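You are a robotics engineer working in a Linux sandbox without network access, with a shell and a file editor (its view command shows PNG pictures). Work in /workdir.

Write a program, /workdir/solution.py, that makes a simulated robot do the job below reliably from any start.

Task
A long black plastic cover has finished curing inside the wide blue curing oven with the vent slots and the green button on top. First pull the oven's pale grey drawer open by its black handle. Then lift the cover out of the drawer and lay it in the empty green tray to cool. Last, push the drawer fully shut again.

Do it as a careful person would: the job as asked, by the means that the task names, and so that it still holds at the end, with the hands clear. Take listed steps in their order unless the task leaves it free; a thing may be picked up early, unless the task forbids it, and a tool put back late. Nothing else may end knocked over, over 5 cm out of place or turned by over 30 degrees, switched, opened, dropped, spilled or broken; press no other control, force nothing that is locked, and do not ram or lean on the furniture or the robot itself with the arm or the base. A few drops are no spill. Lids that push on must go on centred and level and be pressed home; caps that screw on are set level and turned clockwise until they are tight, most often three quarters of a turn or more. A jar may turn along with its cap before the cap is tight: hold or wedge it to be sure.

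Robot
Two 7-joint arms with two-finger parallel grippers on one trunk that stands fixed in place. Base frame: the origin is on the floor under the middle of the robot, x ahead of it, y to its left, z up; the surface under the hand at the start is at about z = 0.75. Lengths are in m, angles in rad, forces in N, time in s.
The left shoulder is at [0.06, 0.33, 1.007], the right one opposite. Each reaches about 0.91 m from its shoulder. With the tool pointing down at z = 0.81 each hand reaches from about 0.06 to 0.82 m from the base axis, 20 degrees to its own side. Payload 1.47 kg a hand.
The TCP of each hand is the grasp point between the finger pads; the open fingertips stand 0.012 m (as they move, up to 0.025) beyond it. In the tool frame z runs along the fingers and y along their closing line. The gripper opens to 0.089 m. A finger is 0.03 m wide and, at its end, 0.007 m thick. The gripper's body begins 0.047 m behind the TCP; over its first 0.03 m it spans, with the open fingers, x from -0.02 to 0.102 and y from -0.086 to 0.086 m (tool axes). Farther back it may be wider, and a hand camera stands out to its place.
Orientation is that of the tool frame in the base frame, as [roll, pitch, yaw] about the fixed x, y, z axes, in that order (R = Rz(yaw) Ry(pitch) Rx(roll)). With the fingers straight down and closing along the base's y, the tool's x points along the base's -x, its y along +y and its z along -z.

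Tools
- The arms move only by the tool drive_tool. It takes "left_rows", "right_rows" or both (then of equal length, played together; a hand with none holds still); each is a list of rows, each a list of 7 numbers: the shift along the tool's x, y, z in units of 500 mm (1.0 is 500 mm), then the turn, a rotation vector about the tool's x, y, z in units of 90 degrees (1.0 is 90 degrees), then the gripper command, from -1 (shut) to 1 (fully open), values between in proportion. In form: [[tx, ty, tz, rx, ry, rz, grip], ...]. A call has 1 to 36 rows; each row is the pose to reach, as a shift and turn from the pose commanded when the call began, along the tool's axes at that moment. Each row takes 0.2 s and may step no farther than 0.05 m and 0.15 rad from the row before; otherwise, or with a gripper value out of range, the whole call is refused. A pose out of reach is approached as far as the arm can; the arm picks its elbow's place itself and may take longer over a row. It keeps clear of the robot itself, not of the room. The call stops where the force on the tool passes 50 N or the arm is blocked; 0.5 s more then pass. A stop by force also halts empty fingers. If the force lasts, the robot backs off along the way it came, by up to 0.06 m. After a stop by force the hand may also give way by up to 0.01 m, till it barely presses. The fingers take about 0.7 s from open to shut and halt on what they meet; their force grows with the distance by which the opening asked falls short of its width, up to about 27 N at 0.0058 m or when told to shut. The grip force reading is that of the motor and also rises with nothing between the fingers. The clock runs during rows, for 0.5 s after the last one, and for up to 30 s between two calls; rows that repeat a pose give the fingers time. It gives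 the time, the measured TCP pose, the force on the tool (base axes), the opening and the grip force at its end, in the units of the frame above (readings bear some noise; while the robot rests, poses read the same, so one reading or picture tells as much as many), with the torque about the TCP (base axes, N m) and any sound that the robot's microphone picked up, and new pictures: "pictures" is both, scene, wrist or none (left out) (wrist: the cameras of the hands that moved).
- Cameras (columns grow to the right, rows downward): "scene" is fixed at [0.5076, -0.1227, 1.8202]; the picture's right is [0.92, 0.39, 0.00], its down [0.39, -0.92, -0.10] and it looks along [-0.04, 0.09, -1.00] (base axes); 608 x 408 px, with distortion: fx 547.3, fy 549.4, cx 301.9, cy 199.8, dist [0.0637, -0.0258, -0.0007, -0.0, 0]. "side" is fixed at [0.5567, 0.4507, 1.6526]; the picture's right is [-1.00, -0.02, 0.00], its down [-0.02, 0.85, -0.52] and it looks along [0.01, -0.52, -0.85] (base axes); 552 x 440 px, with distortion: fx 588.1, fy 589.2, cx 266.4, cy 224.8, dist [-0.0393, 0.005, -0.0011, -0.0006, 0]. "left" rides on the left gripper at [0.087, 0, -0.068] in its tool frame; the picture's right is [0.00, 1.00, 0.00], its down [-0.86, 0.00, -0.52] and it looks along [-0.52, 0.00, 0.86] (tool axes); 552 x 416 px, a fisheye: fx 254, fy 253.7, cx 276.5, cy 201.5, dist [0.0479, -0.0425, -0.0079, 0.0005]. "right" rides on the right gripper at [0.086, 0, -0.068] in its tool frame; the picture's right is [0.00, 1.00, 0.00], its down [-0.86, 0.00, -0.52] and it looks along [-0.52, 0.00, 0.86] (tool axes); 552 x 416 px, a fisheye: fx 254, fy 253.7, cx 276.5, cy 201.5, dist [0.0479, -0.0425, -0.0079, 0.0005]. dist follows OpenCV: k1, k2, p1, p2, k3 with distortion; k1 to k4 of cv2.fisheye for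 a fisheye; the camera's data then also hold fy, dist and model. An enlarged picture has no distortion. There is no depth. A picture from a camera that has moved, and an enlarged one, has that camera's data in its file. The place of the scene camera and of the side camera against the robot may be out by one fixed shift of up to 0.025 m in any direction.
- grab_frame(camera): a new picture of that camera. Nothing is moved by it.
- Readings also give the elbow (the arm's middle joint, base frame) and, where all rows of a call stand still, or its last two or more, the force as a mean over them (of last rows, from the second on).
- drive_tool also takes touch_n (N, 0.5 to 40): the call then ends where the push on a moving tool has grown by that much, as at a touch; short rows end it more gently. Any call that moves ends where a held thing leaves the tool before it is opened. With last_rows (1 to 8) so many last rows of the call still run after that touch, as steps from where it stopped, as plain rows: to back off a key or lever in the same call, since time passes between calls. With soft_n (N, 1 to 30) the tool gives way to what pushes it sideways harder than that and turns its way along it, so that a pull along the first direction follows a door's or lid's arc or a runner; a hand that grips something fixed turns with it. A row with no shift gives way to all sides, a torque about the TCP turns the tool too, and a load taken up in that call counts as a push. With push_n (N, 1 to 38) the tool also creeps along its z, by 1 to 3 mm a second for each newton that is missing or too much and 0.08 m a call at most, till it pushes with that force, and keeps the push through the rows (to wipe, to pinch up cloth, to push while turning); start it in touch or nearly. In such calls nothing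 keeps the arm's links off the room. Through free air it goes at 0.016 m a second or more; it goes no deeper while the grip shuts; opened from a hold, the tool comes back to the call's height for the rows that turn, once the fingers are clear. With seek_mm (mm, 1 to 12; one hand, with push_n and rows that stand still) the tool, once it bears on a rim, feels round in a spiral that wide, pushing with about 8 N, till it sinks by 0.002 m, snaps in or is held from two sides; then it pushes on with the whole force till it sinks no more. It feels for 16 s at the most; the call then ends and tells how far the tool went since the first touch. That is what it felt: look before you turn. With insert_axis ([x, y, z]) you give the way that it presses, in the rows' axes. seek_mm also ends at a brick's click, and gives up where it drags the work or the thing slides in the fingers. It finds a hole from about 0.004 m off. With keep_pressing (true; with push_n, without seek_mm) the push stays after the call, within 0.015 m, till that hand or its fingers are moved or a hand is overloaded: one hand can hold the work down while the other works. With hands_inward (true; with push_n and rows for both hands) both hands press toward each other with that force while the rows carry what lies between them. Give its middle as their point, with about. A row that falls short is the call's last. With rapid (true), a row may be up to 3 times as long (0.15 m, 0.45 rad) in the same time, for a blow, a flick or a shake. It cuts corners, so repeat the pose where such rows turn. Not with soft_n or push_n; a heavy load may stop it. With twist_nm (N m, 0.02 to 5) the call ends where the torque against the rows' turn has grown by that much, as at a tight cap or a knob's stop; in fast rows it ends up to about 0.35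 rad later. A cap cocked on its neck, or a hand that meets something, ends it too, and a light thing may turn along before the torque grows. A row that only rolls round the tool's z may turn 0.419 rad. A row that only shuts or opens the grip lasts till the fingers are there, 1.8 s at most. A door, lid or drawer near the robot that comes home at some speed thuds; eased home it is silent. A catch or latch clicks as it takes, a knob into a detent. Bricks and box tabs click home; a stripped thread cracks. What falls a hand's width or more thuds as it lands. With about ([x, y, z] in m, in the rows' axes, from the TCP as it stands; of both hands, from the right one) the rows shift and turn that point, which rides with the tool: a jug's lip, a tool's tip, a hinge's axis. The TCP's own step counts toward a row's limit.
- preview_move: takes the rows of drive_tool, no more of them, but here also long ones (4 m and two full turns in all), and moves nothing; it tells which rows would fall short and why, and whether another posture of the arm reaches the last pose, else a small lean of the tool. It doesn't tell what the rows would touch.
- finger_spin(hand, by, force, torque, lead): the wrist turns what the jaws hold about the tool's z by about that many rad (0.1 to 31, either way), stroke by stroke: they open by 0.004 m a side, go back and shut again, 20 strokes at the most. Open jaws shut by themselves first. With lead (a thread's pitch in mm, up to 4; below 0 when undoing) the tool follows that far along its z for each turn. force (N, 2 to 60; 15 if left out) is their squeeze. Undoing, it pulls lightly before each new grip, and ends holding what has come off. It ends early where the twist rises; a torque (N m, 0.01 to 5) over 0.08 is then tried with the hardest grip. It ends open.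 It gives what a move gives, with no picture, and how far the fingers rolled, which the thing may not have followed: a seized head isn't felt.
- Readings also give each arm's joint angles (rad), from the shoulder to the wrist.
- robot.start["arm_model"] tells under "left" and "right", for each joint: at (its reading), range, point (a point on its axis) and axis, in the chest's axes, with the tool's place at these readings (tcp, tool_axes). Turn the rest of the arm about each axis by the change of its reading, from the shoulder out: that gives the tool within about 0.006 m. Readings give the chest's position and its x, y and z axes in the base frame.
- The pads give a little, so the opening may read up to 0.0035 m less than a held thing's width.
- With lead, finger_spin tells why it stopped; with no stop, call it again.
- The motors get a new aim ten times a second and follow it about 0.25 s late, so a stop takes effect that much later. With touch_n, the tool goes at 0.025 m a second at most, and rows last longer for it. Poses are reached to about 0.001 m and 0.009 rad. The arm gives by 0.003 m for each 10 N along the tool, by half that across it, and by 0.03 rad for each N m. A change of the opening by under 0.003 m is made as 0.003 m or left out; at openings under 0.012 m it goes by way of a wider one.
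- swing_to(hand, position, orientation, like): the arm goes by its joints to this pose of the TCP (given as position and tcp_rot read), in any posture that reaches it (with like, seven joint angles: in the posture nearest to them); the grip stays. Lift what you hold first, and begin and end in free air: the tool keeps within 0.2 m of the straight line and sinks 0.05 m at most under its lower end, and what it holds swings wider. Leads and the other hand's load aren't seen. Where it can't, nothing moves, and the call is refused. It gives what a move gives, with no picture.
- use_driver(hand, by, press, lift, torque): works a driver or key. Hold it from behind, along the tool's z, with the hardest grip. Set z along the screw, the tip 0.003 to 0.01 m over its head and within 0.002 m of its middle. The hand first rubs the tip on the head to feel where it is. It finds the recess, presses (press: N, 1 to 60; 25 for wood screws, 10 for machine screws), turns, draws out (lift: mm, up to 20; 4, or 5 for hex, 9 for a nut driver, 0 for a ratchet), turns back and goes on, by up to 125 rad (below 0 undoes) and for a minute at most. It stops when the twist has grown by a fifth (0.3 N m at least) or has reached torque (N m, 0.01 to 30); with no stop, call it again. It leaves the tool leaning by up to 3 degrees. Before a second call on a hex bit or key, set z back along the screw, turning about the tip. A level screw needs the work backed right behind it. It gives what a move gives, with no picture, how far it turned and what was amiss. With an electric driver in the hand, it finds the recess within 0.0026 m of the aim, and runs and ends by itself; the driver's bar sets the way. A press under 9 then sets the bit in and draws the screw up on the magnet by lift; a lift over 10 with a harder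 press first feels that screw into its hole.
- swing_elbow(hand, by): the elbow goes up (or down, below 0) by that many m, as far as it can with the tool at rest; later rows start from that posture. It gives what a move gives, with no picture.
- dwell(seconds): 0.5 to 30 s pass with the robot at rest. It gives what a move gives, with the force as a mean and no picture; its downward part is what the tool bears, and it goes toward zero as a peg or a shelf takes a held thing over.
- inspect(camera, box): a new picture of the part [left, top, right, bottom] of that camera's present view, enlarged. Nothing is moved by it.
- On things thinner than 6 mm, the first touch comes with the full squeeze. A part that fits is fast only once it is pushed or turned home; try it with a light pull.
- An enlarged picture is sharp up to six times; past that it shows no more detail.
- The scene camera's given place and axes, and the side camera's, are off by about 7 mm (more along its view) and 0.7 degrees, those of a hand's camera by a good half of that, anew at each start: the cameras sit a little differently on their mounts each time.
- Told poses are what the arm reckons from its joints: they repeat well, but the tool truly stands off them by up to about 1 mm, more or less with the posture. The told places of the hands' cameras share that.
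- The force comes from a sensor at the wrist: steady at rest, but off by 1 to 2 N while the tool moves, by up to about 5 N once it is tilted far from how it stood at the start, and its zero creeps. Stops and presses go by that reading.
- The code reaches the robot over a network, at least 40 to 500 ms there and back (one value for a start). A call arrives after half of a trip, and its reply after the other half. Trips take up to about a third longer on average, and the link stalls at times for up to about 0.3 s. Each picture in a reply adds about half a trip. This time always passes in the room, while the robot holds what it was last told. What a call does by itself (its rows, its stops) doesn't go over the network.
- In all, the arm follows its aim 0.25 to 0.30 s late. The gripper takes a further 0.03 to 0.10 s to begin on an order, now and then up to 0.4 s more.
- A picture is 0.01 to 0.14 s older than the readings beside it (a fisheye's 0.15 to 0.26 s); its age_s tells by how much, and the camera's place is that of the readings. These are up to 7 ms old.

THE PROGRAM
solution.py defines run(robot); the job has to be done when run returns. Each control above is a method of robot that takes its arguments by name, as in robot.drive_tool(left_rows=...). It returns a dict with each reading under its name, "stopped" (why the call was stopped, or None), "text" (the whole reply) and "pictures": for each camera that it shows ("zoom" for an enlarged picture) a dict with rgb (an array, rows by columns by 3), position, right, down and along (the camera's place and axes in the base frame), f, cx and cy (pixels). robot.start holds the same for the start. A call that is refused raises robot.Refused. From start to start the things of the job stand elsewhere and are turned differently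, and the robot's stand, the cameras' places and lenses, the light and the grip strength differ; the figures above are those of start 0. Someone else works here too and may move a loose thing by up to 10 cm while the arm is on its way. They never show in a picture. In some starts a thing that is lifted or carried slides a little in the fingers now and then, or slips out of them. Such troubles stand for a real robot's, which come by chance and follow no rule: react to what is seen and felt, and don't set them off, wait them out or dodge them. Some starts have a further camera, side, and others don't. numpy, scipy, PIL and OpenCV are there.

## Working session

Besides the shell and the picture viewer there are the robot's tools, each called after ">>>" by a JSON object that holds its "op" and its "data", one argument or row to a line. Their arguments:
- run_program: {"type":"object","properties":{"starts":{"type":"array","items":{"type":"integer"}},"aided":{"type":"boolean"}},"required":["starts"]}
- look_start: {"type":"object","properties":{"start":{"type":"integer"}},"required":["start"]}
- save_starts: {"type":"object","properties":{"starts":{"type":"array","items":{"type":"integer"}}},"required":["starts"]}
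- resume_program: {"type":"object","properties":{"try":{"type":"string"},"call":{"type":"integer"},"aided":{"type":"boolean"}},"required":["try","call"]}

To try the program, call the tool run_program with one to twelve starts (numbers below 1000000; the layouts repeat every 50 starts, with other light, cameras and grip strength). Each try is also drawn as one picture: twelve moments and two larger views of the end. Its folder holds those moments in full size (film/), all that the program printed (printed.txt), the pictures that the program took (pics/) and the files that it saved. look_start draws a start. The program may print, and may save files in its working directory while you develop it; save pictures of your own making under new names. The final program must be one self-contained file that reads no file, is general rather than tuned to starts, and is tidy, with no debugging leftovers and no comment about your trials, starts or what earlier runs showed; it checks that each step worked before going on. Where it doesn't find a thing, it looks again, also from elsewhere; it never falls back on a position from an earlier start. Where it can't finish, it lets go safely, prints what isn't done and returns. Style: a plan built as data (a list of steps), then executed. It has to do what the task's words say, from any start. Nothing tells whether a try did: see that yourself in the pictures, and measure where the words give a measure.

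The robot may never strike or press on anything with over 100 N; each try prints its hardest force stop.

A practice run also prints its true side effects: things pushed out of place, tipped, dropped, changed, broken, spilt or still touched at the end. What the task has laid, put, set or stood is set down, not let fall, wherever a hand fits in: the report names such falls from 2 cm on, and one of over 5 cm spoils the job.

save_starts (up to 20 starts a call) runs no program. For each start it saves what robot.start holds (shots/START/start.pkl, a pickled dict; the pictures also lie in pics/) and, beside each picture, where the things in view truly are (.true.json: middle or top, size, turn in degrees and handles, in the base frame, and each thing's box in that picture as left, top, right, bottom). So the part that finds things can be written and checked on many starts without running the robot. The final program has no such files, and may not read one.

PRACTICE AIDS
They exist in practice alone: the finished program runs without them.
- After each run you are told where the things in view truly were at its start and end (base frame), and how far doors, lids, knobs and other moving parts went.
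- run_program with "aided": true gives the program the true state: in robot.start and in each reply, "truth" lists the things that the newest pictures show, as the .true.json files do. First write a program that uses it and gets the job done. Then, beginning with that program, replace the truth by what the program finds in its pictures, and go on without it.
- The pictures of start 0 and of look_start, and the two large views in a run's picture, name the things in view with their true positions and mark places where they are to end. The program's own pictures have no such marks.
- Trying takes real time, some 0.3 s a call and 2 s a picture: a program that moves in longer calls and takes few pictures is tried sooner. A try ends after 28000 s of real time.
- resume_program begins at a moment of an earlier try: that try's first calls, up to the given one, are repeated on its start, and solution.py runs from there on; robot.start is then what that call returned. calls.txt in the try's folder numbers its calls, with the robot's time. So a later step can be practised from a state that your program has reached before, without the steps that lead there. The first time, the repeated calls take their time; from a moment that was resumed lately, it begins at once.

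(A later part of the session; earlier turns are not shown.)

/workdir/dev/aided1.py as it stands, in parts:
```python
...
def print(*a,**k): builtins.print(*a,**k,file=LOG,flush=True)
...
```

```bash
cd /workdir; ls; ls dev runs; cat dev/aided1.py
```

```text
dev
pics
runs
shots
solution.py
start0
dev:
a.png
aided1.py
b.png
cam.py
explib.py
kin.py
m1.png
m2.png
m3.png
meas.py
meas2.py
meas3.py
mont.py
plan.py
t1.py
table.py
tmp.py
tmp2.py

runs:
003_start0
004_start0
005_start0
005_start21
005_start26
006_start10
006_start11
006_start12
006_start13
006_start15
006_start19
006_start2
006_start3
006_start4
006_start7
006_start8
006_start9
import numpy as np, pickle
from scipy.spatial.transform import Rotation as Rot
def frame(z,x):
    z=np.array(z,float);z/=np.linalg.norm(z);x=np.array(x,float);x-=z*(x@z);x/=np.linalg.norm(x);return np.c_[x,np.cross(z,x),z]
def tilt(t,x=(0,1,0)):
    t=np.radians(t); return frame([np.sin(t),0,-np.cos(t)],x)
class X:
    def __init__(s,robot):
        s.r=robot; s.last=robot.start; s.g={'left':1.,'right':1.}; s.n=0
    def pose(s,h='right'):
        return np.array(s.last[h+'_position']),Rot.from_euler('xyz',s.last[h+'_tcp_rot']).as_matrix()
    def go(s,p=None,R=None,g=None,h='right',step=0.04,hold=0,tag='',**kw):
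        p0,R0=s.pose(h); p=p0 if p is None else np.array(p,float); R=R0 if R is None else R
        if g is not None: s.g[h]=g
        rv=Rot.from_matrix(R0.T@R).as_rotvec(); d=R0.T@(p-p0)
        n=int(max(1,np.ceil(np.linalg.norm(d)/step),np.ceil(np.linalg.norm(rv)/0.13)))
        ts=list(np.linspace(0,1,n+1)[1:])+[1]*hold
        rows=[[*map(float,t*d/0.5),*map(float,t*rv/(np.pi/2)),float(s.g[h])] for t in ts]
        s.last=s.r.drive_tool(**{h+'_rows':rows},**kw); s.show(tag,h); return s.last
    def show(s,tag,h='right'):
        L=s.last
        print(tag,'t',L['time_s'],'p',L[h+'_position'],'rot',L[h+'_tcp_rot'],'F',L[h+'_ft_force'],'w',L[h+'_width'],L[h+'_gripper_force'],'q',L[h+'_joint angles'],'STOP',L['stopped'])
        print('    ',[l for l in L['text'].split('\n') if not l.startswith(('left_','right_','chest','time_s','right joints','left joints','stopped'))] or '',end='')
        if L.get('pictures'):
            pickle.dump(L,open(f'r_{tag}.pkl','wb'))
def thing(L,name):
    return [t for t in L.get('truth',[]) if t['name']==name]
def rot(axis,deg): return Rot.from_rotvec(np.radians(deg)*np.asarray(axis,float)).as_matrix()
UP=np.array([0,0,1.])
def tip_z(w): return 0.012+np.sqrt(0.055**2-(0.0355-(0.0887-w)/2)**2)-0.042
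def boxpts(lo,hi,step=0.006):
    ax=[np.linspace(a,b,max(2,int(np.ceil((b-a)/step))+1)) for a,b in zip(lo,hi)]
    P=np.stack(np.meshgrid(*ax,indexing='ij'),-1).reshape(-1,3)
    return P[(np.isclose(P,lo)|np.isclose(P,hi)).sum(1)>=2]
def hand_points(w):
    t=tip_z(w);h=w/2;link=0.053+0.39*w
    F=[boxpts((-.015,h,t-.013),(.015,h+.007,t)),boxpts((-.016,h,t-.045),(.016,h+.0135,t-.013))]
    B=[boxpts((-.017,h,t-.058),(.017,h+.02,t-.04)),boxpts((-.008,h,t-.09),(.008,link,t-.068)),boxpts((-.017,h,t-.07),(.017,(link+h+.02)/2,t-.055)),
       boxpts((-.028,0,-.1),(.028,.054,-.044)),boxpts((-.039,0,-.29),(.039,.054,-.1),.015),boxpts((-.06,0,-.135),(0,.018,-.083),.012),boxpts((.065,0,-.105),(.11,.016,-.048),.012)]
    m=lambda L:np.vstack([np.vstack(L),np.vstack(L)*[1,-1,1]])
    return m(F),m(B)
def stretch(p,R,S):
    z=R[...,2];D=p-0.247*z-S;al=(D*z).sum(-1);pe=np.sqrt(np.maximum((D*D).sum(-1)-al**2,0));return np.hypot(al,pe-0.076)
def clearance(P,boxes):
    d=np.full(len(P),1.)
    for x0,x1,y0,y1,z1 in boxes:
        e=np.stack([np.maximum(x0-P[:,0],P[:,0]-x1),np.maximum(y0-P[:,1],P[:,1]-y1),P[:,2]-z1],1)
        d=np.minimum(d,np.linalg.norm(np.maximum(e,0),axis=1)+np.minimum(e.max(1),0))
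    return d.min()
def plan_pinch(C,yaw,H,d,S=np.array([.06,-.33,1.007]),w=0.022,floor=0.769):
    e=np.array([np.cos(yaw),np.sin(yaw),0]);e*=np.sign(e[1]);n=np.cross(e,UP)
    F,B=hand_points(w);o=np.array([H[0],H[1],0])
    boxes=[(.047,.3,-.19,.19,.879),(.035-d,.045-d,-.18,.18,.837),(-1,1,-1,1,.79)]
    lips=[(.22-d,.228-d,-.17,.17,.781),(.035-d,.052-d,-.17,.17,.781)]+boxes[:2]
    out=[]
    for side in(-1,1):
      for a in range(-30,56,5):
        for b in np.arange(-20,26,2.5):
          R=rot(e,-b)@rot(n,a)@np.c_[e,n,-UP]
          for s in(-.02,0,.02):
            G=np.array([C[0],C[1],floor+.015])+s*e+side*.034*n
            down=np.cross(R[:,1],e);down*=-np.sign(down[2])
            low=(F@R.T);k=low[:,2].argmin();corner=F[k]*[1,0,1] if a else np.array([0,0,tip_z(w)])
            p=G-R@corner;p=p+down*((p[2]+low[k,2]-floor-.005)/-down[2]);p=p-e*.008*np.sin(np.radians(a))*0
            st=stretch(p,R,S)
            if st>.643: continue
            pry=(b*side>0)
            out.append([(b/10)**2*(2.5 if pry else 1)+(a/35)**2+(s/.04)**2+(max(0,st-.625)/.015)**2,side,a,b,s,st,p,R])
    out.sort(key=lambda r:r[0]);best=None
    for r in out:
        if best and r[0]>best[0]:break
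        p,R=r[6:8];c=min(clearance(B@R.T+p-o,boxes),clearance(F@R.T+p-o,lips)+.002)
        if c<.005:continue
        cost=r[0]+(max(0,.016-c)/.006)**2
        if not best or cost<best[0]:best=[cost]+r[1:]+[c]
    return best
LOG=open('log.txt','w')
import builtins
def print(*a,**k): builtins.print(*a,**k,file=LOG,flush=True)
def run(robot):
    x=X(robot); np.set_printoptions(precision=4,suppress=True)
    K={}
    def know():
        for t in x.last.get('truth',[]):
            if 'centre' in t: K[t['name']]=t
    know()
    H=np.array(K['curing box drawer']['handles'][0]); S=np.array([.06,-.33,1.007])
    x.go([0.40,0.45,1.05],frame([0.1,-0.5,-1],(-1,0,0)),h='left',tag='left',pictures='wrist'); know()
    x.go([0.58,-0.07,1.02],tilt(15,(-1,0,0)),tag='survey',hold=1,pictures='wrist'); know()
    x.go([H[0]-0.09,H[1],0.92],tilt(25,(-1,0,0)),tag='front',hold=1,pictures='wrist')
    for t in (35,40,45,50):
        R=tilt(t)
        if stretch(H-0.009*R[:,2],R,S)<0.635: break
    print('tilt',t)
    x.go(H-0.10*R[:,2],R,g=0.028/0.0887*2-1,tag='pre',hold=1,pictures='wrist')
    x.go(H-0.04*R[:,2],R,tag='near')
    x.go(H-0.010*R[:,2],R,tag='at',touch_n=8)
    x.go(g=-1,tag='shut',hold=3,soft_n=4)
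    p,_=x.pose()
    x.go(p-[0.19,0,0],R,tag='pull',step=0.006,touch_n=14)
    print('pulled',p-x.pose()[0]); d=(p-x.pose()[0])[0]
    x.go(g=0.026/0.0887*2-1,tag='open',hold=1)
    p,_=x.pose()
    x.go(p-0.07*R[:,2],R,tag='back')
    x.go([H[0]-0.10,H[1]-0.08,0.96],frame([0.15,0.35,-1],(0,1,0)),g=1,tag='look',hold=1,pictures='wrist'); know()
    c=K['black yoke cover']; d=K['curing box drawer']['now']
    b=plan_pinch(np.array(c['centre']),np.radians(c['yaw']),H,d); print('plan',d,c,np.array(b[:6]+b[8:]))
    _,side,a,bb,s,st,p,R,cl=b
    x.go(p+[-0.015,0,0.10]-0.02*R[:,2],R,g=0.022/0.0887*2-1,tag='over',hold=1,pictures='wrist'); know(); print(K['black yoke cover'])
    x.go(p+[0,0,0.03],R,tag='over2',step=0.02)
    x.go(p,R,tag='down',touch_n=5,step=0.005)
    x.go(g=-1,tag='pinch',hold=2,pictures='wrist'); know(); print(K['black yoke cover'])
    x.go(p+[0,0,0.02],R,tag='lift1',step=0.005,pictures='wrist'); know(); print(K['black yoke cover'])
    ya=np.radians(c['yaw']); ext=0.082*abs(np.cos(ya))+0.017*abs(np.sin(ya))+0.018
    sh=min(0,H[0]+0.047-0.012-c['centre'][0]-ext); sh=max(sh,H[0]+0.045-d+0.008-c['centre'][0]+ext); print('shift',sh)
    x.go(p+[sh,0,0.025],R,tag='lift1b',step=0.005)
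    x.go(p+[sh-0.01,0,0.11],R,tag='lift2',step=0.01,pictures='wrist'); know(); print(K['black yoke cover'])
    T=np.array(K['green pass tray']['centre'])
    e=np.array([0,1.,0]);n=np.array([1.,0,0]); R2=rot(n,a)@np.c_[e,n,-UP]
    q=np.array([T[0],T[1],0])+side*.034*n+s*e+(R2@(R.T@(p-(np.array([*c['centre'][:2],.769])+s*np.array([np.cos(np.radians(c['yaw'])),np.sin(np.radians(c['yaw'])),0])*np.sign(np.sin(np.radians(c['yaw'])))))))*[0,1,0]
    q[2]=p[2]-0.015
    x.go([q[0],q[1],p[2]+0.11],R2,tag='carry',step=0.025,hold=1,pictures='wrist'); know(); print(K['black yoke cover'])
    L=robot.grab_frame(camera='left'); pickle.dump(L,open('r_carryleft.pkl','wb'))
    x.go(q+[0,0,0.035],R2,tag='low',step=0.02)
    x.go(q-[0,0,0.015],R2,tag='set',step=0.004,touch_n=5,pictures='wrist'); know(); print(q,K['black yoke cover'])
    x.go(g=0.022/0.0887*2-1,tag='rel',hold=1)
    x.go(q+[0,0,0.15],R2,tag='up',step=0.02)
    x.go(g=1,tag='placed',hold=1,pictures='wrist'); know(); print(K['black yoke cover'])
    R=tilt(t); H2=H-[d,0,0]
    x.go(H2-0.10*R[:,2],R,g=0.028/0.0887*2-1,tag='pre2',hold=1,pictures='wrist')
    x.go(H2-0.04*R[:,2],R,tag='near2')
    x.go(H2-0.010*R[:,2],R,tag='at2',touch_n=8)
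    x.go(g=-1,tag='shut2',hold=3,soft_n=4)
    p,_=x.pose()
    x.go(p+[d+0.015,0,0],R,tag='push',step=0.006,touch_n=12)
    x.go(g=0.026/0.0887*2-1,tag='open2',hold=1)
    p,_=x.pose()
    x.go(p-0.10*R[:,2],R,tag='back2',pictures='wrist')
    x.go([0.55,-0.2,1.02],tilt(15,(-1,0,0)),g=1,tag='end',hold=1,pictures='wrist')
```

```bash
cd /workdir; cat runs/006_start15/log.txt; ls runs/006_start15
```

```text
left t 3.5 p [0.3999, 0.4492, 1.0505] rot [-2.676, 0.077, -3.103] F [0.3, -0.3, 0.0] w 0.0888 0.0 q [0.908, -0.949, -1.059, 2.135, -0.333, 1.471, -3.06] STOP None
     survey t 6.0 p [0.5797, -0.0697, 1.0197] rot [-3.138, 0.258, 3.14] F [0.0, -0.5, 0.3] w 0.0888 0.1 q [1.316, 0.271, -0.908, 1.742, 0.115, 0.998, -2.74] STOP None
     front t 7.8 p [0.6632, -0.1208, 0.9206] rot [3.138, 0.44, 3.14] F [0.0, -0.5, 0.5] w 0.0888 0.1 q [1.009, 0.457, -0.709, 1.864, 0.248, 0.518, -2.918] STOP None
     tilt 35
pre t 11.5 p [0.6961, -0.1192, 0.8838] rot [2.529, 0.002, 1.572] F [0.1, -0.6, 1.1] w 0.0276 0.0 q [1.161, 0.717, -0.874, 1.852, 0.78, 0.298, -1.691] STOP None
     near t 12.8 p [0.7302, -0.1199, 0.835] rot [2.531, 0.002, 1.572] F [0.1, -0.2, 0.7] w 0.0276 0.0 q [0.998, 0.862, -0.742, 1.698, 0.857, 0.271, -1.744] STOP None
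     at t 14.8 p [0.7472, -0.1194, 0.8103] rot [2.529, 0.002, 1.574] F [-0.1, -0.5, 0.7] w 0.0276 0.1 q [0.925, 0.941, -0.688, 1.609, 0.866, 0.258, -1.744] STOP None
     shut t 16.5 p [0.7474, -0.1197, 0.8108] rot [2.529, -0.002, 1.579] F [-0.3, -1.3, 2.9] w 0.0116 20.3 q [0.916, 0.934, -0.677, 1.611, 0.869, 0.253, -1.759] STOP None
     pull t 24.7 p [0.5776, -0.1194, 0.8108] rot [2.527, 0.011, 1.574] F [1.4, -0.3, 3.2] w 0.0116 20.7 q [1.271, 0.565, -0.691, 2.26, 0.937, -0.072, -1.782] STOP stopped in row 31 (right hand): the force on the tool changed by as much as was asked; the commanded pose now lies on the row's line, as far along as the tool got
     pulled [ 0.1698 -0.0003  0.    ]
open t 26.0 p [0.5773, -0.1187, 0.8104] rot [2.529, 0.002, 1.566] F [0.1, -0.9, 0.9] w 0.0264 0.0 q [1.269, 0.565, -0.686, 2.26, 0.942, -0.073, -1.775] STOP None
     back t 27.1 p [0.5365, -0.1181, 0.868] rot [2.534, -0.003, 1.569] F [0.0, -0.6, 0.7] w 0.0264 0.0 q [1.803, 0.496, -1.208, 2.416, 0.829, 0.084, -1.627] STOP None
     look t 29.2 p [0.6539, -0.2001, 0.9601] rot [2.983, -0.327, 1.627] F [-0.1, -0.2, 0.1] w 0.0884 0.0 q [0.888, 0.525, -0.974, 1.656, 0.846, 1.155, -1.937] STOP None
     plan 0.17 {'name': 'black yoke cover', 'centre': [0.728, -0.116, 0.78], 'size': [0.2, 0.07, 0.022], 'yaw': -87.0, 'tilt': 0, 'foot_top_z': [0.769, 0.791]} [ 0.6483 -1.      0.     -5.      0.      0.6168  0.0151]
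over t 31.3 p [0.6829, -0.1174, 0.9201] rot [-3.054, 0.003, 1.621] F [0.3, 0.1, -0.4] w 0.0224 0.3 q [0.698, 0.977, -0.845, 0.906, 0.67, 1.571, -1.555] STOP None
     {'name': 'black yoke cover', 'centre': [0.728, -0.116, 0.78], 'size': [0.2, 0.07, 0.022], 'yaw': -87.0, 'tilt': 0, 'foot_top_z': [0.769, 0.791]}
over2 t 33.1 p [0.695, -0.1179, 0.8304] rot [-3.052, -0.005, 1.621] F [0.1, 0.0, 0.4] w 0.0224 0.1 q [0.698, 1.093, -0.819, 0.972, 0.735, 1.414, -1.593] STOP None
     down t 35.1 p [0.6957, -0.1182, 0.7995] rot [-3.051, 0.004, 1.62] F [0.1, -0.2, 0.1] w 0.0224 0.0 q [0.696, 1.131, -0.796, 0.988, 0.737, 1.361, -1.595] STOP None
     pinch t 36.6 p [0.6969, -0.1181, 0.802] rot [-3.061, 0.004, 1.628] F [0.1, -0.1, 2.7] w 0.0032 17.7 q [0.703, 1.124, -0.798, 0.998, 0.737, 1.351, -1.606] STOP None
     {'name': 'black yoke cover', 'centre': [0.729, -0.116, 0.781], 'size': [0.2, 0.07, 0.022], 'yaw': -87.0, 'tilt': 2, 'foot_top_z': [0.769, 0.794]}
lift1 t 38.3 p [0.6938, -0.1173, 0.8192] rot [-3.047, -0.004, 1.619] F [0.1, 0.2, -0.8] w 0.0028 17.4 q [0.695, 1.1, -0.794, 0.981, 0.723, 1.396, -1.59] STOP None
     {'name': 'black yoke cover', 'centre': [0.725, -0.115, 0.797], 'size': [0.2, 0.07, 0.022], 'yaw': -87.0, 'tilt': 5, 'foot_top_z': [0.781, 0.812]}
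shift 0
lift1b t 39.5 p [0.6953, -0.1177, 0.8253] rot [-3.056, 0.0, 1.62] F [0.2, -0.2, -0.9] w 0.0028 17.2 q [0.696, 1.091, -0.798, 0.981, 0.717, 1.395, -1.588] STOP None
     lift2 t 40.9 p [0.6908, -0.1184, 0.867] rot [-3.058, 0.0, 1.628] F [0.0, -0.5, -0.2] w 0.0 15.1 q [0.716, 1.044, -0.853, 0.967, 0.723, 1.471, -1.595] STOP stopped in row 5 (right hand): the held thing left the tool; the commanded pose is now the measured one
     {'name': 'black yoke cover', 'centre': [0.713, -0.114, 0.78], 'size': [0.2, 0.07, 0.022], 'yaw': -88.0, 'tilt': 0, 'foot_top_z': [0.769, 0.791]}
carry t 45.6 p [0.2861, 0.0147, 0.91] rot [3.14, -0.002, 1.571] F [0.1, -0.5, 0.1] w 0.0 15.2 q [2.758, 0.473, -1.857, 2.32, 0.534, 1.031, -0.997] STOP None
     {'name': 'black yoke cover', 'centre': [0.713, -0.114, 0.78], 'size': [0.2, 0.07, 0.022], 'yaw': -88.0, 'tilt': 0, 'foot_top_z': [0.769, 0.791]}
low t 47.9 p [0.286, 0.0148, 0.821] rot [-3.142, 0.0, 1.571] F [-0.1, -0.1, -0.2] w 0.0 15.5 q [2.4, 0.4, -1.403, 2.41, 0.595, 0.754, -1.018] STOP None
     set t 51.2 p [0.2862, 0.0148, 0.7781] rot [-3.14, 0.002, 1.571] F [0.1, -0.3, 0.7] w 0.0 15.1 q [2.183, 0.461, -1.15, 2.416, 0.721, 0.661, -1.101] STOP stopped in row 13 (right hand): the force on the tool changed by as much as was asked; the commanded pose now lies on the row's line, as far along as the tool got
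     [0.286  0.015  0.7854] {'name': 'black yoke cover', 'centre': [0.713, -0.114, 0.78], 'size': [0.2, 0.07, 0.022], 'yaw': -88.0, 'tilt': 0, 'foot_top_z': [0.769, 0.791]}
rel t 52.6 p [0.2857, 0.0153, 0.779] rot [-3.14, 0.0, 1.571] F [-0.7, -0.9, 3.3] w 0.0216 0.1 q [2.189, 0.459, -1.154, 2.416, 0.719, 0.663, -1.1] STOP None
     up t 55.0 p [0.2863, 0.0151, 0.9353] rot [3.14, 0.0, 1.569] F [0.3, -0.2, 0.5] w 0.022 0.0 q [2.82, 0.469, -1.943, 2.279, 0.492, 1.098, -0.972] STOP None
     placed t 56.5 p [0.2862, 0.0152, 0.9352] rot [3.141, 0.0, 1.571] F [-0.4, -0.1, -0.1] w 0.0888 0.0 q [2.817, 0.468, -1.941, 2.278, 0.492, 1.1, -0.972] STOP None
     {'name': 'black yoke cover', 'centre': [0.713, -0.114, 0.78], 'size': [0.2, 0.07, 0.022], 'yaw': -88.0, 'tilt': 0, 'foot_top_z': [0.769, 0.791]}
pre2 t 59.0 p [0.5253, -0.1204, 0.8838] rot [2.532, 0.0, 1.569] F [-0.3, -0.9, 0.6] w 0.0284 0.0 q [1.934, 0.372, -1.4, 2.506, 0.244, 0.061, -1.166] STOP None
     near2 t 60.2 p [0.5601, -0.1189, 0.8344] rot [2.532, 0.0, 1.569] F [-0.1, -0.2, 1.1] w 0.0284 0.1 q [1.381, 0.442, -0.878, 2.405, 0.236, -0.065, -1.168] STOP None
     at2 t 62.1 p [0.5775, -0.1207, 0.8092] rot [2.532, 0.0, 1.569] F [-0.1, -0.6, 0.9] w 0.0284 0.1 q [1.18, 0.506, -0.702, 2.346, 0.22, -0.119, -1.166] STOP None
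     shut2 t 64.1 p [0.5779, -0.1209, 0.81] rot [2.531, 0.002, 1.58] F [3.6, -1.0, 0.9] w 0.0116 20.2 q [1.169, 0.501, -0.693, 2.347, 0.211, -0.124, -1.173] STOP None
     push t 72.3 p [0.7486, -0.121, 0.8097] rot [2.538, 0.004, 1.578] F [-1.4, 0.4, 1.4] w 0.0116 20.0 q [0.651, 0.806, -0.382, 1.669, 0.134, 0.148, -1.248] STOP stopped in row 31 (right hand): the force on the tool changed by as much as was asked; the commanded pose now lies on the row's line, as far along as the tool got
     ['heard: click']open2 t 73.6 p [0.7486, -0.1219, 0.81] rot [2.527, 0.003, 1.569] F [-0.1, -0.6, 0.8] w 0.0264 0.1 q [0.663, 0.81, -0.396, 1.672, 0.136, 0.138, -1.236] STOP None
     back2 t 75.1 p [0.691, -0.1219, 0.8918] rot [2.531, -0.005, 1.567] F [0.0, -0.5, 0.7] w 0.0264 0.1 q [0.85, 0.51, -0.543, 1.93, 0.052, 0.199, -1.175] STOP None
     end t 78.7 p [0.5506, -0.1996, 1.0209] rot [-3.138, 0.258, -3.14] F [0.0, -0.3, 0.2] w 0.0888 0.1 q [0.562, -0.087, -0.265, 2.054, -0.126, 0.927, -2.786] STOP None
     calls.txt
film
film.png
log.txt
pics
printed.txt
r_back2.pkl
r_carry.pkl
r_carryleft.pkl
r_end.pkl
r_front.pkl
r_left.pkl
r_lift1.pkl
r_lift2.pkl
r_look.pkl
r_over.pkl
r_pinch.pkl
r_placed.pkl
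r_pre.pkl
r_pre2.pkl
r_set.pkl
r_survey.pkl
solution.py
```

```bash
cd /workdir; for s in 2 3 4 7 8 9 10 11 12 13 19; do echo "== $s"; python3 - <<EOF
import re
L=open('runs/006_start$s/log.txt').read()
for m in re.finditer(r"(\w+) t ([\d.]+) p (\[.*?\]) rot (\[.*?\]) F (\[.*?\]) w ([\d.-]+) ([\d.-]+) q \[.*?\] STOP (.*)\n(.*)",L):
    tag=m.group(1)
    if tag in('pinch','lift1','lift2','carry','set','placed') or (m.group(8)!='None' and tag not in('pull','push')):
        t=re.search(r"'centre': (\[.*?\]).*'yaw': ([\d.-]+), 'tilt': (\d+)",m.group(9))
        print(' ',tag,m.group(2),m.group(5),m.group(6),m.group(7),m.group(8)[:60] if m.group(8)!='None' else '',t.groups() if t else '')
print(re.findall(r"plan .*\] *\n",L)[0][-60:].strip() if 'plan' in L else '', re.findall(r"end t ([\d.]+)",L))
EOF
done
```

```text
== 2
  pinch 40.0 [0.0, 0.8, 1.7] 0.0032 25.4  ('[0.756, -0.083, 0.78]', '-74.0', '1')
  lift1 41.9 [-0.1, 0.3, -0.9] 0.0027 25.2  ('[0.754, -0.084, 0.798]', '-74.0', '3')
  carry 51.4 [0.1, 0.1, -0.8] 0.0027 25.7  ('[0.331, 0.097, 0.889]', '-90.0', '1')
  placed 64.3 [0.3, 0.1, -0.1] 0.0888 0.1  ('[0.333, 0.099, 0.765]', '-90.0', '0')
} [ 4.5901 -1.     -5.     -2.5    -0.02    0.6403  0.0054] ['88.2']
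== 3
  pinch 39.9 [-0.1, -0.2, 0.3] 0.0029 23.2  ('[0.771, -0.01, 0.786]', '121.0', '10')
  lift1 42.0 [0.0, -0.2, -0.5] 0.0029 23.3  ('[0.77, -0.01, 0.806]', '121.0', '10')
  carry 52.0 [-0.1, -0.1, -0.8] 0.0029 23.2  ('[0.314, 0.152, 0.891]', '90.0', '0')
  placed 66.0 [-0.2, -0.1, -0.1] 0.0889 0.0  ('[0.315, 0.151, 0.765]', '90.0', '0')
} [ 3.6656 -1.     15.     10.     -0.02    0.64    0.0094] ['90.6']
== 4
  pinch 37.5 [-1.1, 1.3, 3.0] 0.0048 18.4  ('[0.749, -0.058, 0.781]', '-84.0', '1')
  lift1 39.2 [-1.5, 0.7, -0.8] 0.0028 17.3  ('[0.749, -0.059, 0.791]', '-85.0', '10')
  carry 48.2 [-1.4, 0.8, -0.7] 0.0032 16.8  ('[0.315, 0.098, 0.888]', '-90.0', '1')
  placed 59.7 [-1.4, 0.3, 0.3] 0.0888 0.1  ('[0.314, 0.099, 0.765]', '-90.0', '0')
} [ 3.4657  1.     25.     10.      0.      0.6351  0.0157] ['82.4']
== 7
  pinch 32.7 [0.2, 0.6, 2.8] 0.0032 25.1  ('[0.698, 0.027, 0.78]', '77.0', '1')
  lift1 34.4 [-0.1, 0.0, -0.8] 0.0029 25.4  ('[0.7, 0.027, 0.799]', '77.0', '3')
  carry 42.1 [0.0, 0.0, -0.9] 0.0029 24.9  ('[0.32, 0.19, 0.893]', '90.0', '1')
  placed 52.2 [0.2, 0.0, 0.0] 0.0888 0.1  ('[0.321, 0.189, 0.765]', '90.0', '0')
} [ 0.6227  1.     15.      2.5    -0.02    0.6263  0.015 ] ['73.0']
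== 8
  pinch 36.2 [0.2, 0.8, 3.6] 0.004 25.2  ('[0.742, -0.042, 0.782]', '-84.0', '3')
  lift1 37.7 [-0.1, -0.1, -1.1] 0.0028 25.0  ('[0.745, -0.042, 0.792]', '-85.0', '8')
} [ 3.2635  1.     25.      7.5    -0.02    0.6407  0.016 ] []
== 9
  pinch 40.9 [0.3, -0.1, 0.2] 0.0029 25.2  ('[0.739, -0.027, 0.78]', '-97.0', '0')
  lift1 42.9 [0.3, -0.2, -0.9] 0.0029 25.2  ('[0.739, -0.027, 0.8]', '-97.0', '0')
  carry 52.2 [-0.2, -0.1, -0.9] 0.0029 26.0  ('[0.319, 0.058, 0.881]', '-90.0', '8')
  placed 63.3 [0.0, -0.2, -0.2] 0.0887 0.0  ('[0.319, 0.061, 0.765]', '-90.0', '0')
} [ 0.0816 -1.     10.      0.      0.      0.6237  0.0173] ['88.0']
== 10
  pinch 34.2 [0.0, -0.2, 0.0] 0.0028 24.9  ('[0.683, -0.068, 0.78]', '97.0', '0')
  lift1 35.8 [0.2, -0.1, -0.7] 0.0028 25.0  ('[0.683, -0.068, 0.8]', '97.0', '0')
  carry 43.8 [0.1, 0.0, -1.0] 0.0028 24.9  ('[0.319, 0.181, 0.889]', '90.0', '0')
  placed 53.5 [0.1, -0.1, 0.1] 0.0888 0.1  ('[0.315, 0.183, 0.765]', '90.0', '0')
} [ 0.0852  1.     10.      0.      0.      0.6259  0.0211] ['75.4']
== 11
  pinch 36.8 [-0.2, -0.6, 2.7] 0.0032 25.3  ('[0.725, -0.038, 0.781]', '75.0', '1')
  lift1 38.6 [-0.4, 0.1, -0.5] 0.0027 25.0  ('[0.724, -0.038, 0.797]', '75.0', '3')
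  carry 47.8 [0.1, 0.0, -0.3] 0.0027 24.9  ('[0.282, 0.1, 0.884]', '90.0', '5')
  placed 59.1 [-0.1, 0.2, 0.3] 0.0888 0.1  ('[0.282, 0.101, 0.765]', '90.0', '0')
} [ 0.5944 -1.     10.     -2.5     0.02    0.6255  0.0141] ['82.5']
== 12
  pinch 34.7 [0.2, 0.8, 3.4] 0.0053 26.9  ('[0.824, -0.151, 0.781]', '78.0', '2')
  lift1 36.4 [0.0, 0.2, -1.0] 0.0028 24.7  ('[0.825, -0.154, 0.789]', '78.0', '15')
  carry 44.2 [0.3, 0.0, -0.7] 0.0028 25.2  ('[0.421, 0.006, 0.889]', '90.0', '0')
  placed 54.2 [-0.1, 0.1, -0.1] 0.0887 0.1  ('[0.422, 0.004, 0.765]', '90.0', '0')
} [ 8.3189  1.     35.     15.     -0.02    0.6348  0.01  ] ['75.2']
== 13
  pinch 38.6 [-0.1, -0.3, -0.2] 0.0031 25.4  ('[0.714, -0.102, 0.78]', '-81.0', '0')
  lift1 40.5 [-0.1, -0.2, -1.1] 0.0027 25.1  ('[0.714, -0.103, 0.789]', '-81.0', '4')
  carry 49.2 [0.2, 0.3, -0.9] 0.0027 25.5  ('[0.319, 0.051, 0.881]', '-90.0', '0')
  placed 60.9 [-0.1, 0.0, -0.1] 0.0889 0.0  ('[0.32, 0.052, 0.765]', '-90.0', '0')
} [ 1.3529 -1.     -5.     -5.     -0.02    0.607   0.0119] ['85.5']
== 19
  pinch 34.2 [0.4, -0.3, 4.0] 0.0044 24.8  ('[0.755, -0.07, 0.782]', '-89.0', '3')
  lift1 35.7 [0.4, 0.4, -0.4] 0.0028 24.4  ('[0.757, -0.07, 0.791]', '-90.0', '10')
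  carry 43.2 [0.5, 0.0, -0.6] 0.0028 24.7  ('[0.37, 0.06, 0.889]', '-90.0', '0')
  placed 53.0 [0.5, -0.3, 0.3] 0.0888 0.0  ('[0.372, 0.062, 0.765]', '-90.0', '0')
} [ 3.9764  1.     20.     10.     -0.02    0.6299  0.0107] ['73.8']
```

```bash
cd /workdir; cat dev/cam.py; cat dev/meas3.py; cat runs/006_start15/printed.txt; cat runs/006_start15/calls.txt | head -40
```

```text
import numpy as np,cv2,pickle,json
def project(c,P):
    P=np.asarray(P,float); d=P-np.asarray(c['position'])
    X,Y,Z=d@np.asarray(c['right']),d@np.asarray(c['down']),d@np.asarray(c['along'])
    k=c.get('dist'); fy=c.get('fy',c['f'])
    if c.get('model')=='fisheye':
        r=np.hypot(X,Y)+1e-12; t=np.arctan2(r,Z); td=t*(1+k[0]*t**2+k[1]*t**4+k[2]*t**6+k[3]*t**8)
        u,v=X/r*td,Y/r*td; bad=t>1.15
    else:
        bad=Z<1e-3; Z=np.where(bad,1,Z); u,v=X/Z,Y/Z
        if k is not None:
            r2=u*u+v*v; s=1+k[0]*r2+k[1]*r2**2+k[4]*r2**3; bad=bad|(r2>1)
            u,v=u*s+2*k[2]*u*v+k[3]*(r2+2*u*u),v*s+k[2]*(r2+2*v*v)+2*k[3]*u*v
    return np.stack([np.where(bad,-1e3,c['f']*u+c['cx']),np.where(bad,-1e3,fy*v+c['cy'])],-1)
def ray(c,uv):
    uv=np.asarray(uv,float).reshape(-1,1,2); K=np.array([[c['f'],0,c['cx']],[0,c.get('fy',c['f']),c['cy']],[0,0,1]])
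    if c.get('model')=='fisheye': n=cv2.fisheye.undistortPoints(uv,K,np.array(c['dist'],float))
    else: n=cv2.undistortPoints(uv,K,np.array(c.get('dist',np.zeros(5)),float))
    n=n.reshape(-1,2); d=n[:,:1]*c['right']+n[:,1:]*c['down']+np.asarray(c['along']); return d/np.linalg.norm(d,axis=1)[:,None]
def tri(obs):
    A=np.zeros((3,3));b=np.zeros(3)
    for c,uv in obs:
        d=ray(c,uv)[0]; M=np.eye(3)-np.outer(d,d); A+=M; b+=M@c['position']
    p=np.linalg.solve(A,b); return p,[np.round(np.linalg.norm(project(c,p)-uv),1) for c,uv in obs]
def rect(c,o,eu,ev,su,sv,res=0.001):
    u=np.arange(0,su,res);v=np.arange(0,sv,res)
    P=np.asarray(o,float)+u[None,:,None]*np.asarray(eu,float)+v[:,None,None]*np.asarray(ev,float)
    m=project(c,P).astype(np.float32); return cv2.remap(c['rgb'],m[...,0],m[...,1],cv2.INTER_CUBIC)
def grid(im,step):
    im=im.copy(); o=im.copy()
    for i in range(0,im.shape[1],step): cv2.line(o,(i,0),(i,im.shape[0]),(255,0,0) if i//step%5==0 else (255,255,0),1)
    for i in range(0,im.shape[0],step): cv2.line(o,(0,i),(im.shape[1],i),(255,0,0) if i//step%5==0 else (255,255,0),1)
    return cv2.addWeighted(im,.7,o,.3,0)
def loadpic(path):
    c=json.load(open(path[:-4]+'.json')); c={k:(np.array(v) if isinstance(v,list) else v) for k,v in c.items()}; c['rgb']=cv2.imread(path)[...,::-1].copy(); return c
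import sys; sys.path.insert(0,'dev')
from cam import *
from scipy.spatial.transform import Rotation as Rot
from scipy.optimize import least_squares
from scipy.ndimage import map_coordinates,gaussian_filter
np.set_printoptions(precision=4,suppress=True,linewidth=200)
def Z(t): return pickle.load(open(f'runs/004_start0/z_{t}.pkl','rb'))['pictures']['zoom']
def L(t): return pickle.load(open(f'runs/003_start0/r_{t}.pkl','rb'))['pictures']['right']
V=[(Z(t),0.1676) for t in ['c1','c2','c3','c4']]+[(L(t),0) for t in ['v1','v2','v3','v4']]+[(L(t),0.1676) for t in ['w0','w1','w2']]
def adj(c,m):
    A=np.c_[c['right'],c['down'],c['along']]; B=A@Rot.from_rotvec(m[3:]).as_matrix()
    return dict(c,position=c['position']+A@m[:3],right=B[:,0],down=B[:,1],along=B[:,2])
k=552/700
pts={
 'pan floor far right':{0:(133,467),1:(1191-700,523),2:(484,1277-700),3:(1187-700,1085-700)},
 'pan lip far right':{0:(123,488),1:(1200-700,542),2:(498,1285-700),3:(1197-700,1101-700)},
 'pan floor near right':{1:(940-700,572),2:(228,1285-700),3:(975-700,1138-700)},
 'pan lip near right':{1:(930-700,593),2:(217,1298-700),3:(968-700,1156-700)},
 'post top':{0:(198,306),1:(1012-700,496),2:(309,1176-700),3:(1041-700,1063-700)},
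 'ring top':{0:(454,389),1:(1104-700,246),2:(390,945-700),3:(1108-700,880-700)},
 'label right bottom':{0:(211,573),2:(561,1167-700),3:(1248-700,1118-700)},
 'lamp green':{0:(408,683),3:(1377-700,960-700)},
}
def r0(m):
    r=[m/np.r_[[.003]*3,[.005]*3]]
    for n,o in pts.items():
        ob=[(adj(V[i][0],m),np.array(p)*k) for i,p in o.items()]; P,_=tri(ob); r+=[project(c,P)-u for c,u in ob]
    return np.concatenate(r)
m=least_squares(r0,np.zeros(6),x_scale=.001).x; print(m)
for n,o in pts.items(): print(n,*tri([(adj(V[i][0],m),np.array(p)*k) for i,p in o.items()]))
g0=dict(px=.035,pb=.045,pw=.18,pz0=.756,pz1=.836,ox=.047,hr=.006,hy=.06,lz0=.847,lz1=.865,lw=.095,panx=.22,panw=.16,panz=.783,cl=.1,cw=.035,oz=.872,ow=.18)
names=list(g0)
def model(g,c,o):
    H=np.array([.803,-.12,0]); S=[]; d=np.array([-o,0,0]); front=c['position'][0]<.803-o+.03
    def add(a,b,n,br,off=0):
        p=np.linspace(np.array(a,float),np.array(b,float),n); S.append((p+H+off,np.tile((p[-1]-p[0])/np.linalg.norm(p[-1]-p[0]),(n,1)),np.tile(br,(n,1))))
    if front:
        add([g['px'],-.17,g['pz0']],[g['px'],.17,g['pz0']],20,[0,0,1],d)
        for s in(-1,1): add([g['px'],s*g['pw'],.76],[g['px'],s*g['pw'],.825],6,[0,-s,0],d)
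        add([g['px'],-.17,g['pz1']],[g['px'],.17,g['pz1']],20,[1,0,0],d)
    add([g['pb'],-.17,g['pz1']],[g['pb'],.17,g['pz1']],20,[-1,0,0],d)
    for z,s in(('lz0',1),('lz1',-1)): add([g['ox'],-.08,g[z]],[g['ox'],.08,g[z]],12,[0,0,s])
    for s in(-1,1): add([g['ox'],s*g['lw'],.852],[g['ox'],s*g['lw'],.862],3,[0,-s,0])
    for s in(-1,1): add([.07,s*g['ow'],g['oz']],[.2,s*g['ow'],g['oz']],8,[0,-s,0])
    add([g['ox'],-.15,g['oz']],[g['ox'],.15,g['oz']],12,[0,0,1])
    for a,b,n in [([0,-.04,.802],[0,.04,.802],10),([.018,g['hy'],.802],[.028,g['hy'],.802],3),([.018,-g['hy'],.802],[.028,-g['hy'],.802],3)]:
        p=np.linspace(np.array(a),np.array(b),n); t=np.tile((p[-1]-p[0])/np.linalg.norm(p[-1]-p[0]),(n,1)); p=p+H+d; nn=np.cross(t,p-c['position']); nn/=np.linalg.norm(nn,axis=1)[:,None]
        S.append((p+g['hr']*nn,t,nn)); S.append((p-g['hr']*nn,t,-nn))
    if o>0:
        add([g['panx'],-.14,g['panz']],[g['panx'],.14,g['panz']],20,[-1,0,0],d)
        for s in(-1,1): add([.1,s*g['panw'],g['panz']],[.2,s*g['panw'],g['panz']],8,[0,-s,0],d)
        a=np.radians(68); e=np.array([np.cos(a),np.sin(a),0]); n=np.array([-np.sin(a),np.cos(a),0]); C=np.array([0.7644,-0.152,0.791])-H
        for s in(-1,1):
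            if s*n@(c['position']-C-H)<.035: add(C+s*g['cw']*n-.07*e,C+s*g['cw']*n+.07*e,14,s*n)
            if s*e@(c['position']-C-H)<.1: add(C+s*g['cl']*e-.015*n,C+s*g['cl']*e+.015*n,5,s*e)
    return [np.vstack([s[i] for s in S]) for i in range(3)]
G=[gaussian_filter(np.sqrt(c['rgb'].astype(float).mean(2)),0.8) for c,o in V]
x=np.r_[m,[g0[n] for n in names]]; x0=x.copy()
for rng in [.006,.005,.004,.003,.002,.002,.0015]:
    obs=[]
    for (c,o),I in zip(V,G):
        cc=adj(c,x[:6]); P,T,B=model(dict(zip(names,x[6:])),cc,o); u=project(cc,P); t=project(cc,P+1e-3*T)-u; t/=np.linalg.norm(t,axis=1)[:,None]+1e-9; n=t[:,::-1]*[1,-1]; n*=np.sign(((project(cc,P+1e-3*B)-u)*n).sum(1))[:,None]
        sc=c['f']/np.linalg.norm(P-cc['position'],axis=1); s=np.linspace(-1,1,41)[None]*np.maximum(2,rng*sc)[:,None]
        f=lambda k:map_coordinates(I,[(u[:,1:]+(s+k)*n[:,1:]),(u[:,:1]+(s+k)*n[:,:1])],order=1,mode='nearest')
        g=(f(.7)-f(-.7)); j=(g*np.exp(-.5*np.linspace(-1,1,41)**2)).argmax(1); ok=(j>0)&(j<40)&(g.max(1)>.4)&(u[:,0]>3)&(u[:,1]>3)&(u[:,0]<I.shape[1]-3)&(u[:,1]<I.shape[0]-3)
        obs.append((u+s[np.arange(len(j)),j][:,None]*n,n,ok,sc))
    def res(x):
        r=[(x[:6])/np.r_[[.003]*3,[.005]*3]*.5,(x[6:]-x0[6:])/.01]
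        for (c,o),(q,n,ok,sc) in zip(V,obs):
            cc=adj(c,x[:6]); P,T,B=model(dict(zip(names,x[6:])),adj(c,xm),o)
            r.append((((project(cc,P)-q)*n).sum(1)/sc/.001)[ok])
        return np.concatenate(r)
    xm=x[:6].copy(); r=least_squares(res,x,loss='cauchy',x_scale=.001); x=r.x; print(rng,np.median(abs(r.fun)),x[:6])
print({n:round(float(v),4) for n,v in zip(names,x[6:])})
for n,o in pts.items(): print(n,*tri([(adj(V[i][0],x[:6]),np.array(p)*k) for i,p in o.items()]))
ims=[]
for i in (0,2,4,5,6,10):
    c,o=V[i]; cc=adj(c,x[:6]); P,T,B=model(dict(zip(names,x[6:])),cc,o); im=np.zeros((480,552,3),np.uint8); im[:c['rgb'].shape[0]]=c['rgb'][:480]
    for u in project(cc,P): cv2.circle(im,(int(u[0]*16),int(u[1]*16)),20,(255,0,0),-1,cv2.LINE_AA,4)
    ims.append(im)
cv2.imwrite('dev/a.png',np.vstack([np.hstack(ims[:3]),np.hstack(ims[3:])])[...,::-1])
1 3.5 s drive_tool
2 6.0 s drive_tool
3 7.8 s drive_tool
4 11.5 s drive_tool
5 12.8 s drive_tool
6 14.8 s drive_tool
7 16.5 s drive_tool
8 24.7 s drive_tool
9 26.0 s drive_tool
10 27.1 s drive_tool
11 29.2 s drive_tool
12 31.3 s drive_tool
13 33.1 s drive_tool
14 35.1 s drive_tool
15 36.6 s drive_tool
16 38.3 s drive_tool
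17 39.5 s drive_tool
18 40.9 s drive_tool
19 45.6 s drive_tool
20 45.9 s grab_frame
21 47.9 s drive_tool
22 51.2 s drive_tool
23 52.6 s drive_tool
24 55.0 s drive_tool
25 56.5 s drive_tool
26 59.0 s drive_tool
27 60.2 s drive_tool
28 62.1 s drive_tool
29 64.1 s drive_tool
30 72.3 s drive_tool
31 73.6 s drive_tool
32 75.1 s drive_tool
33 78.7 s drive_tool
```

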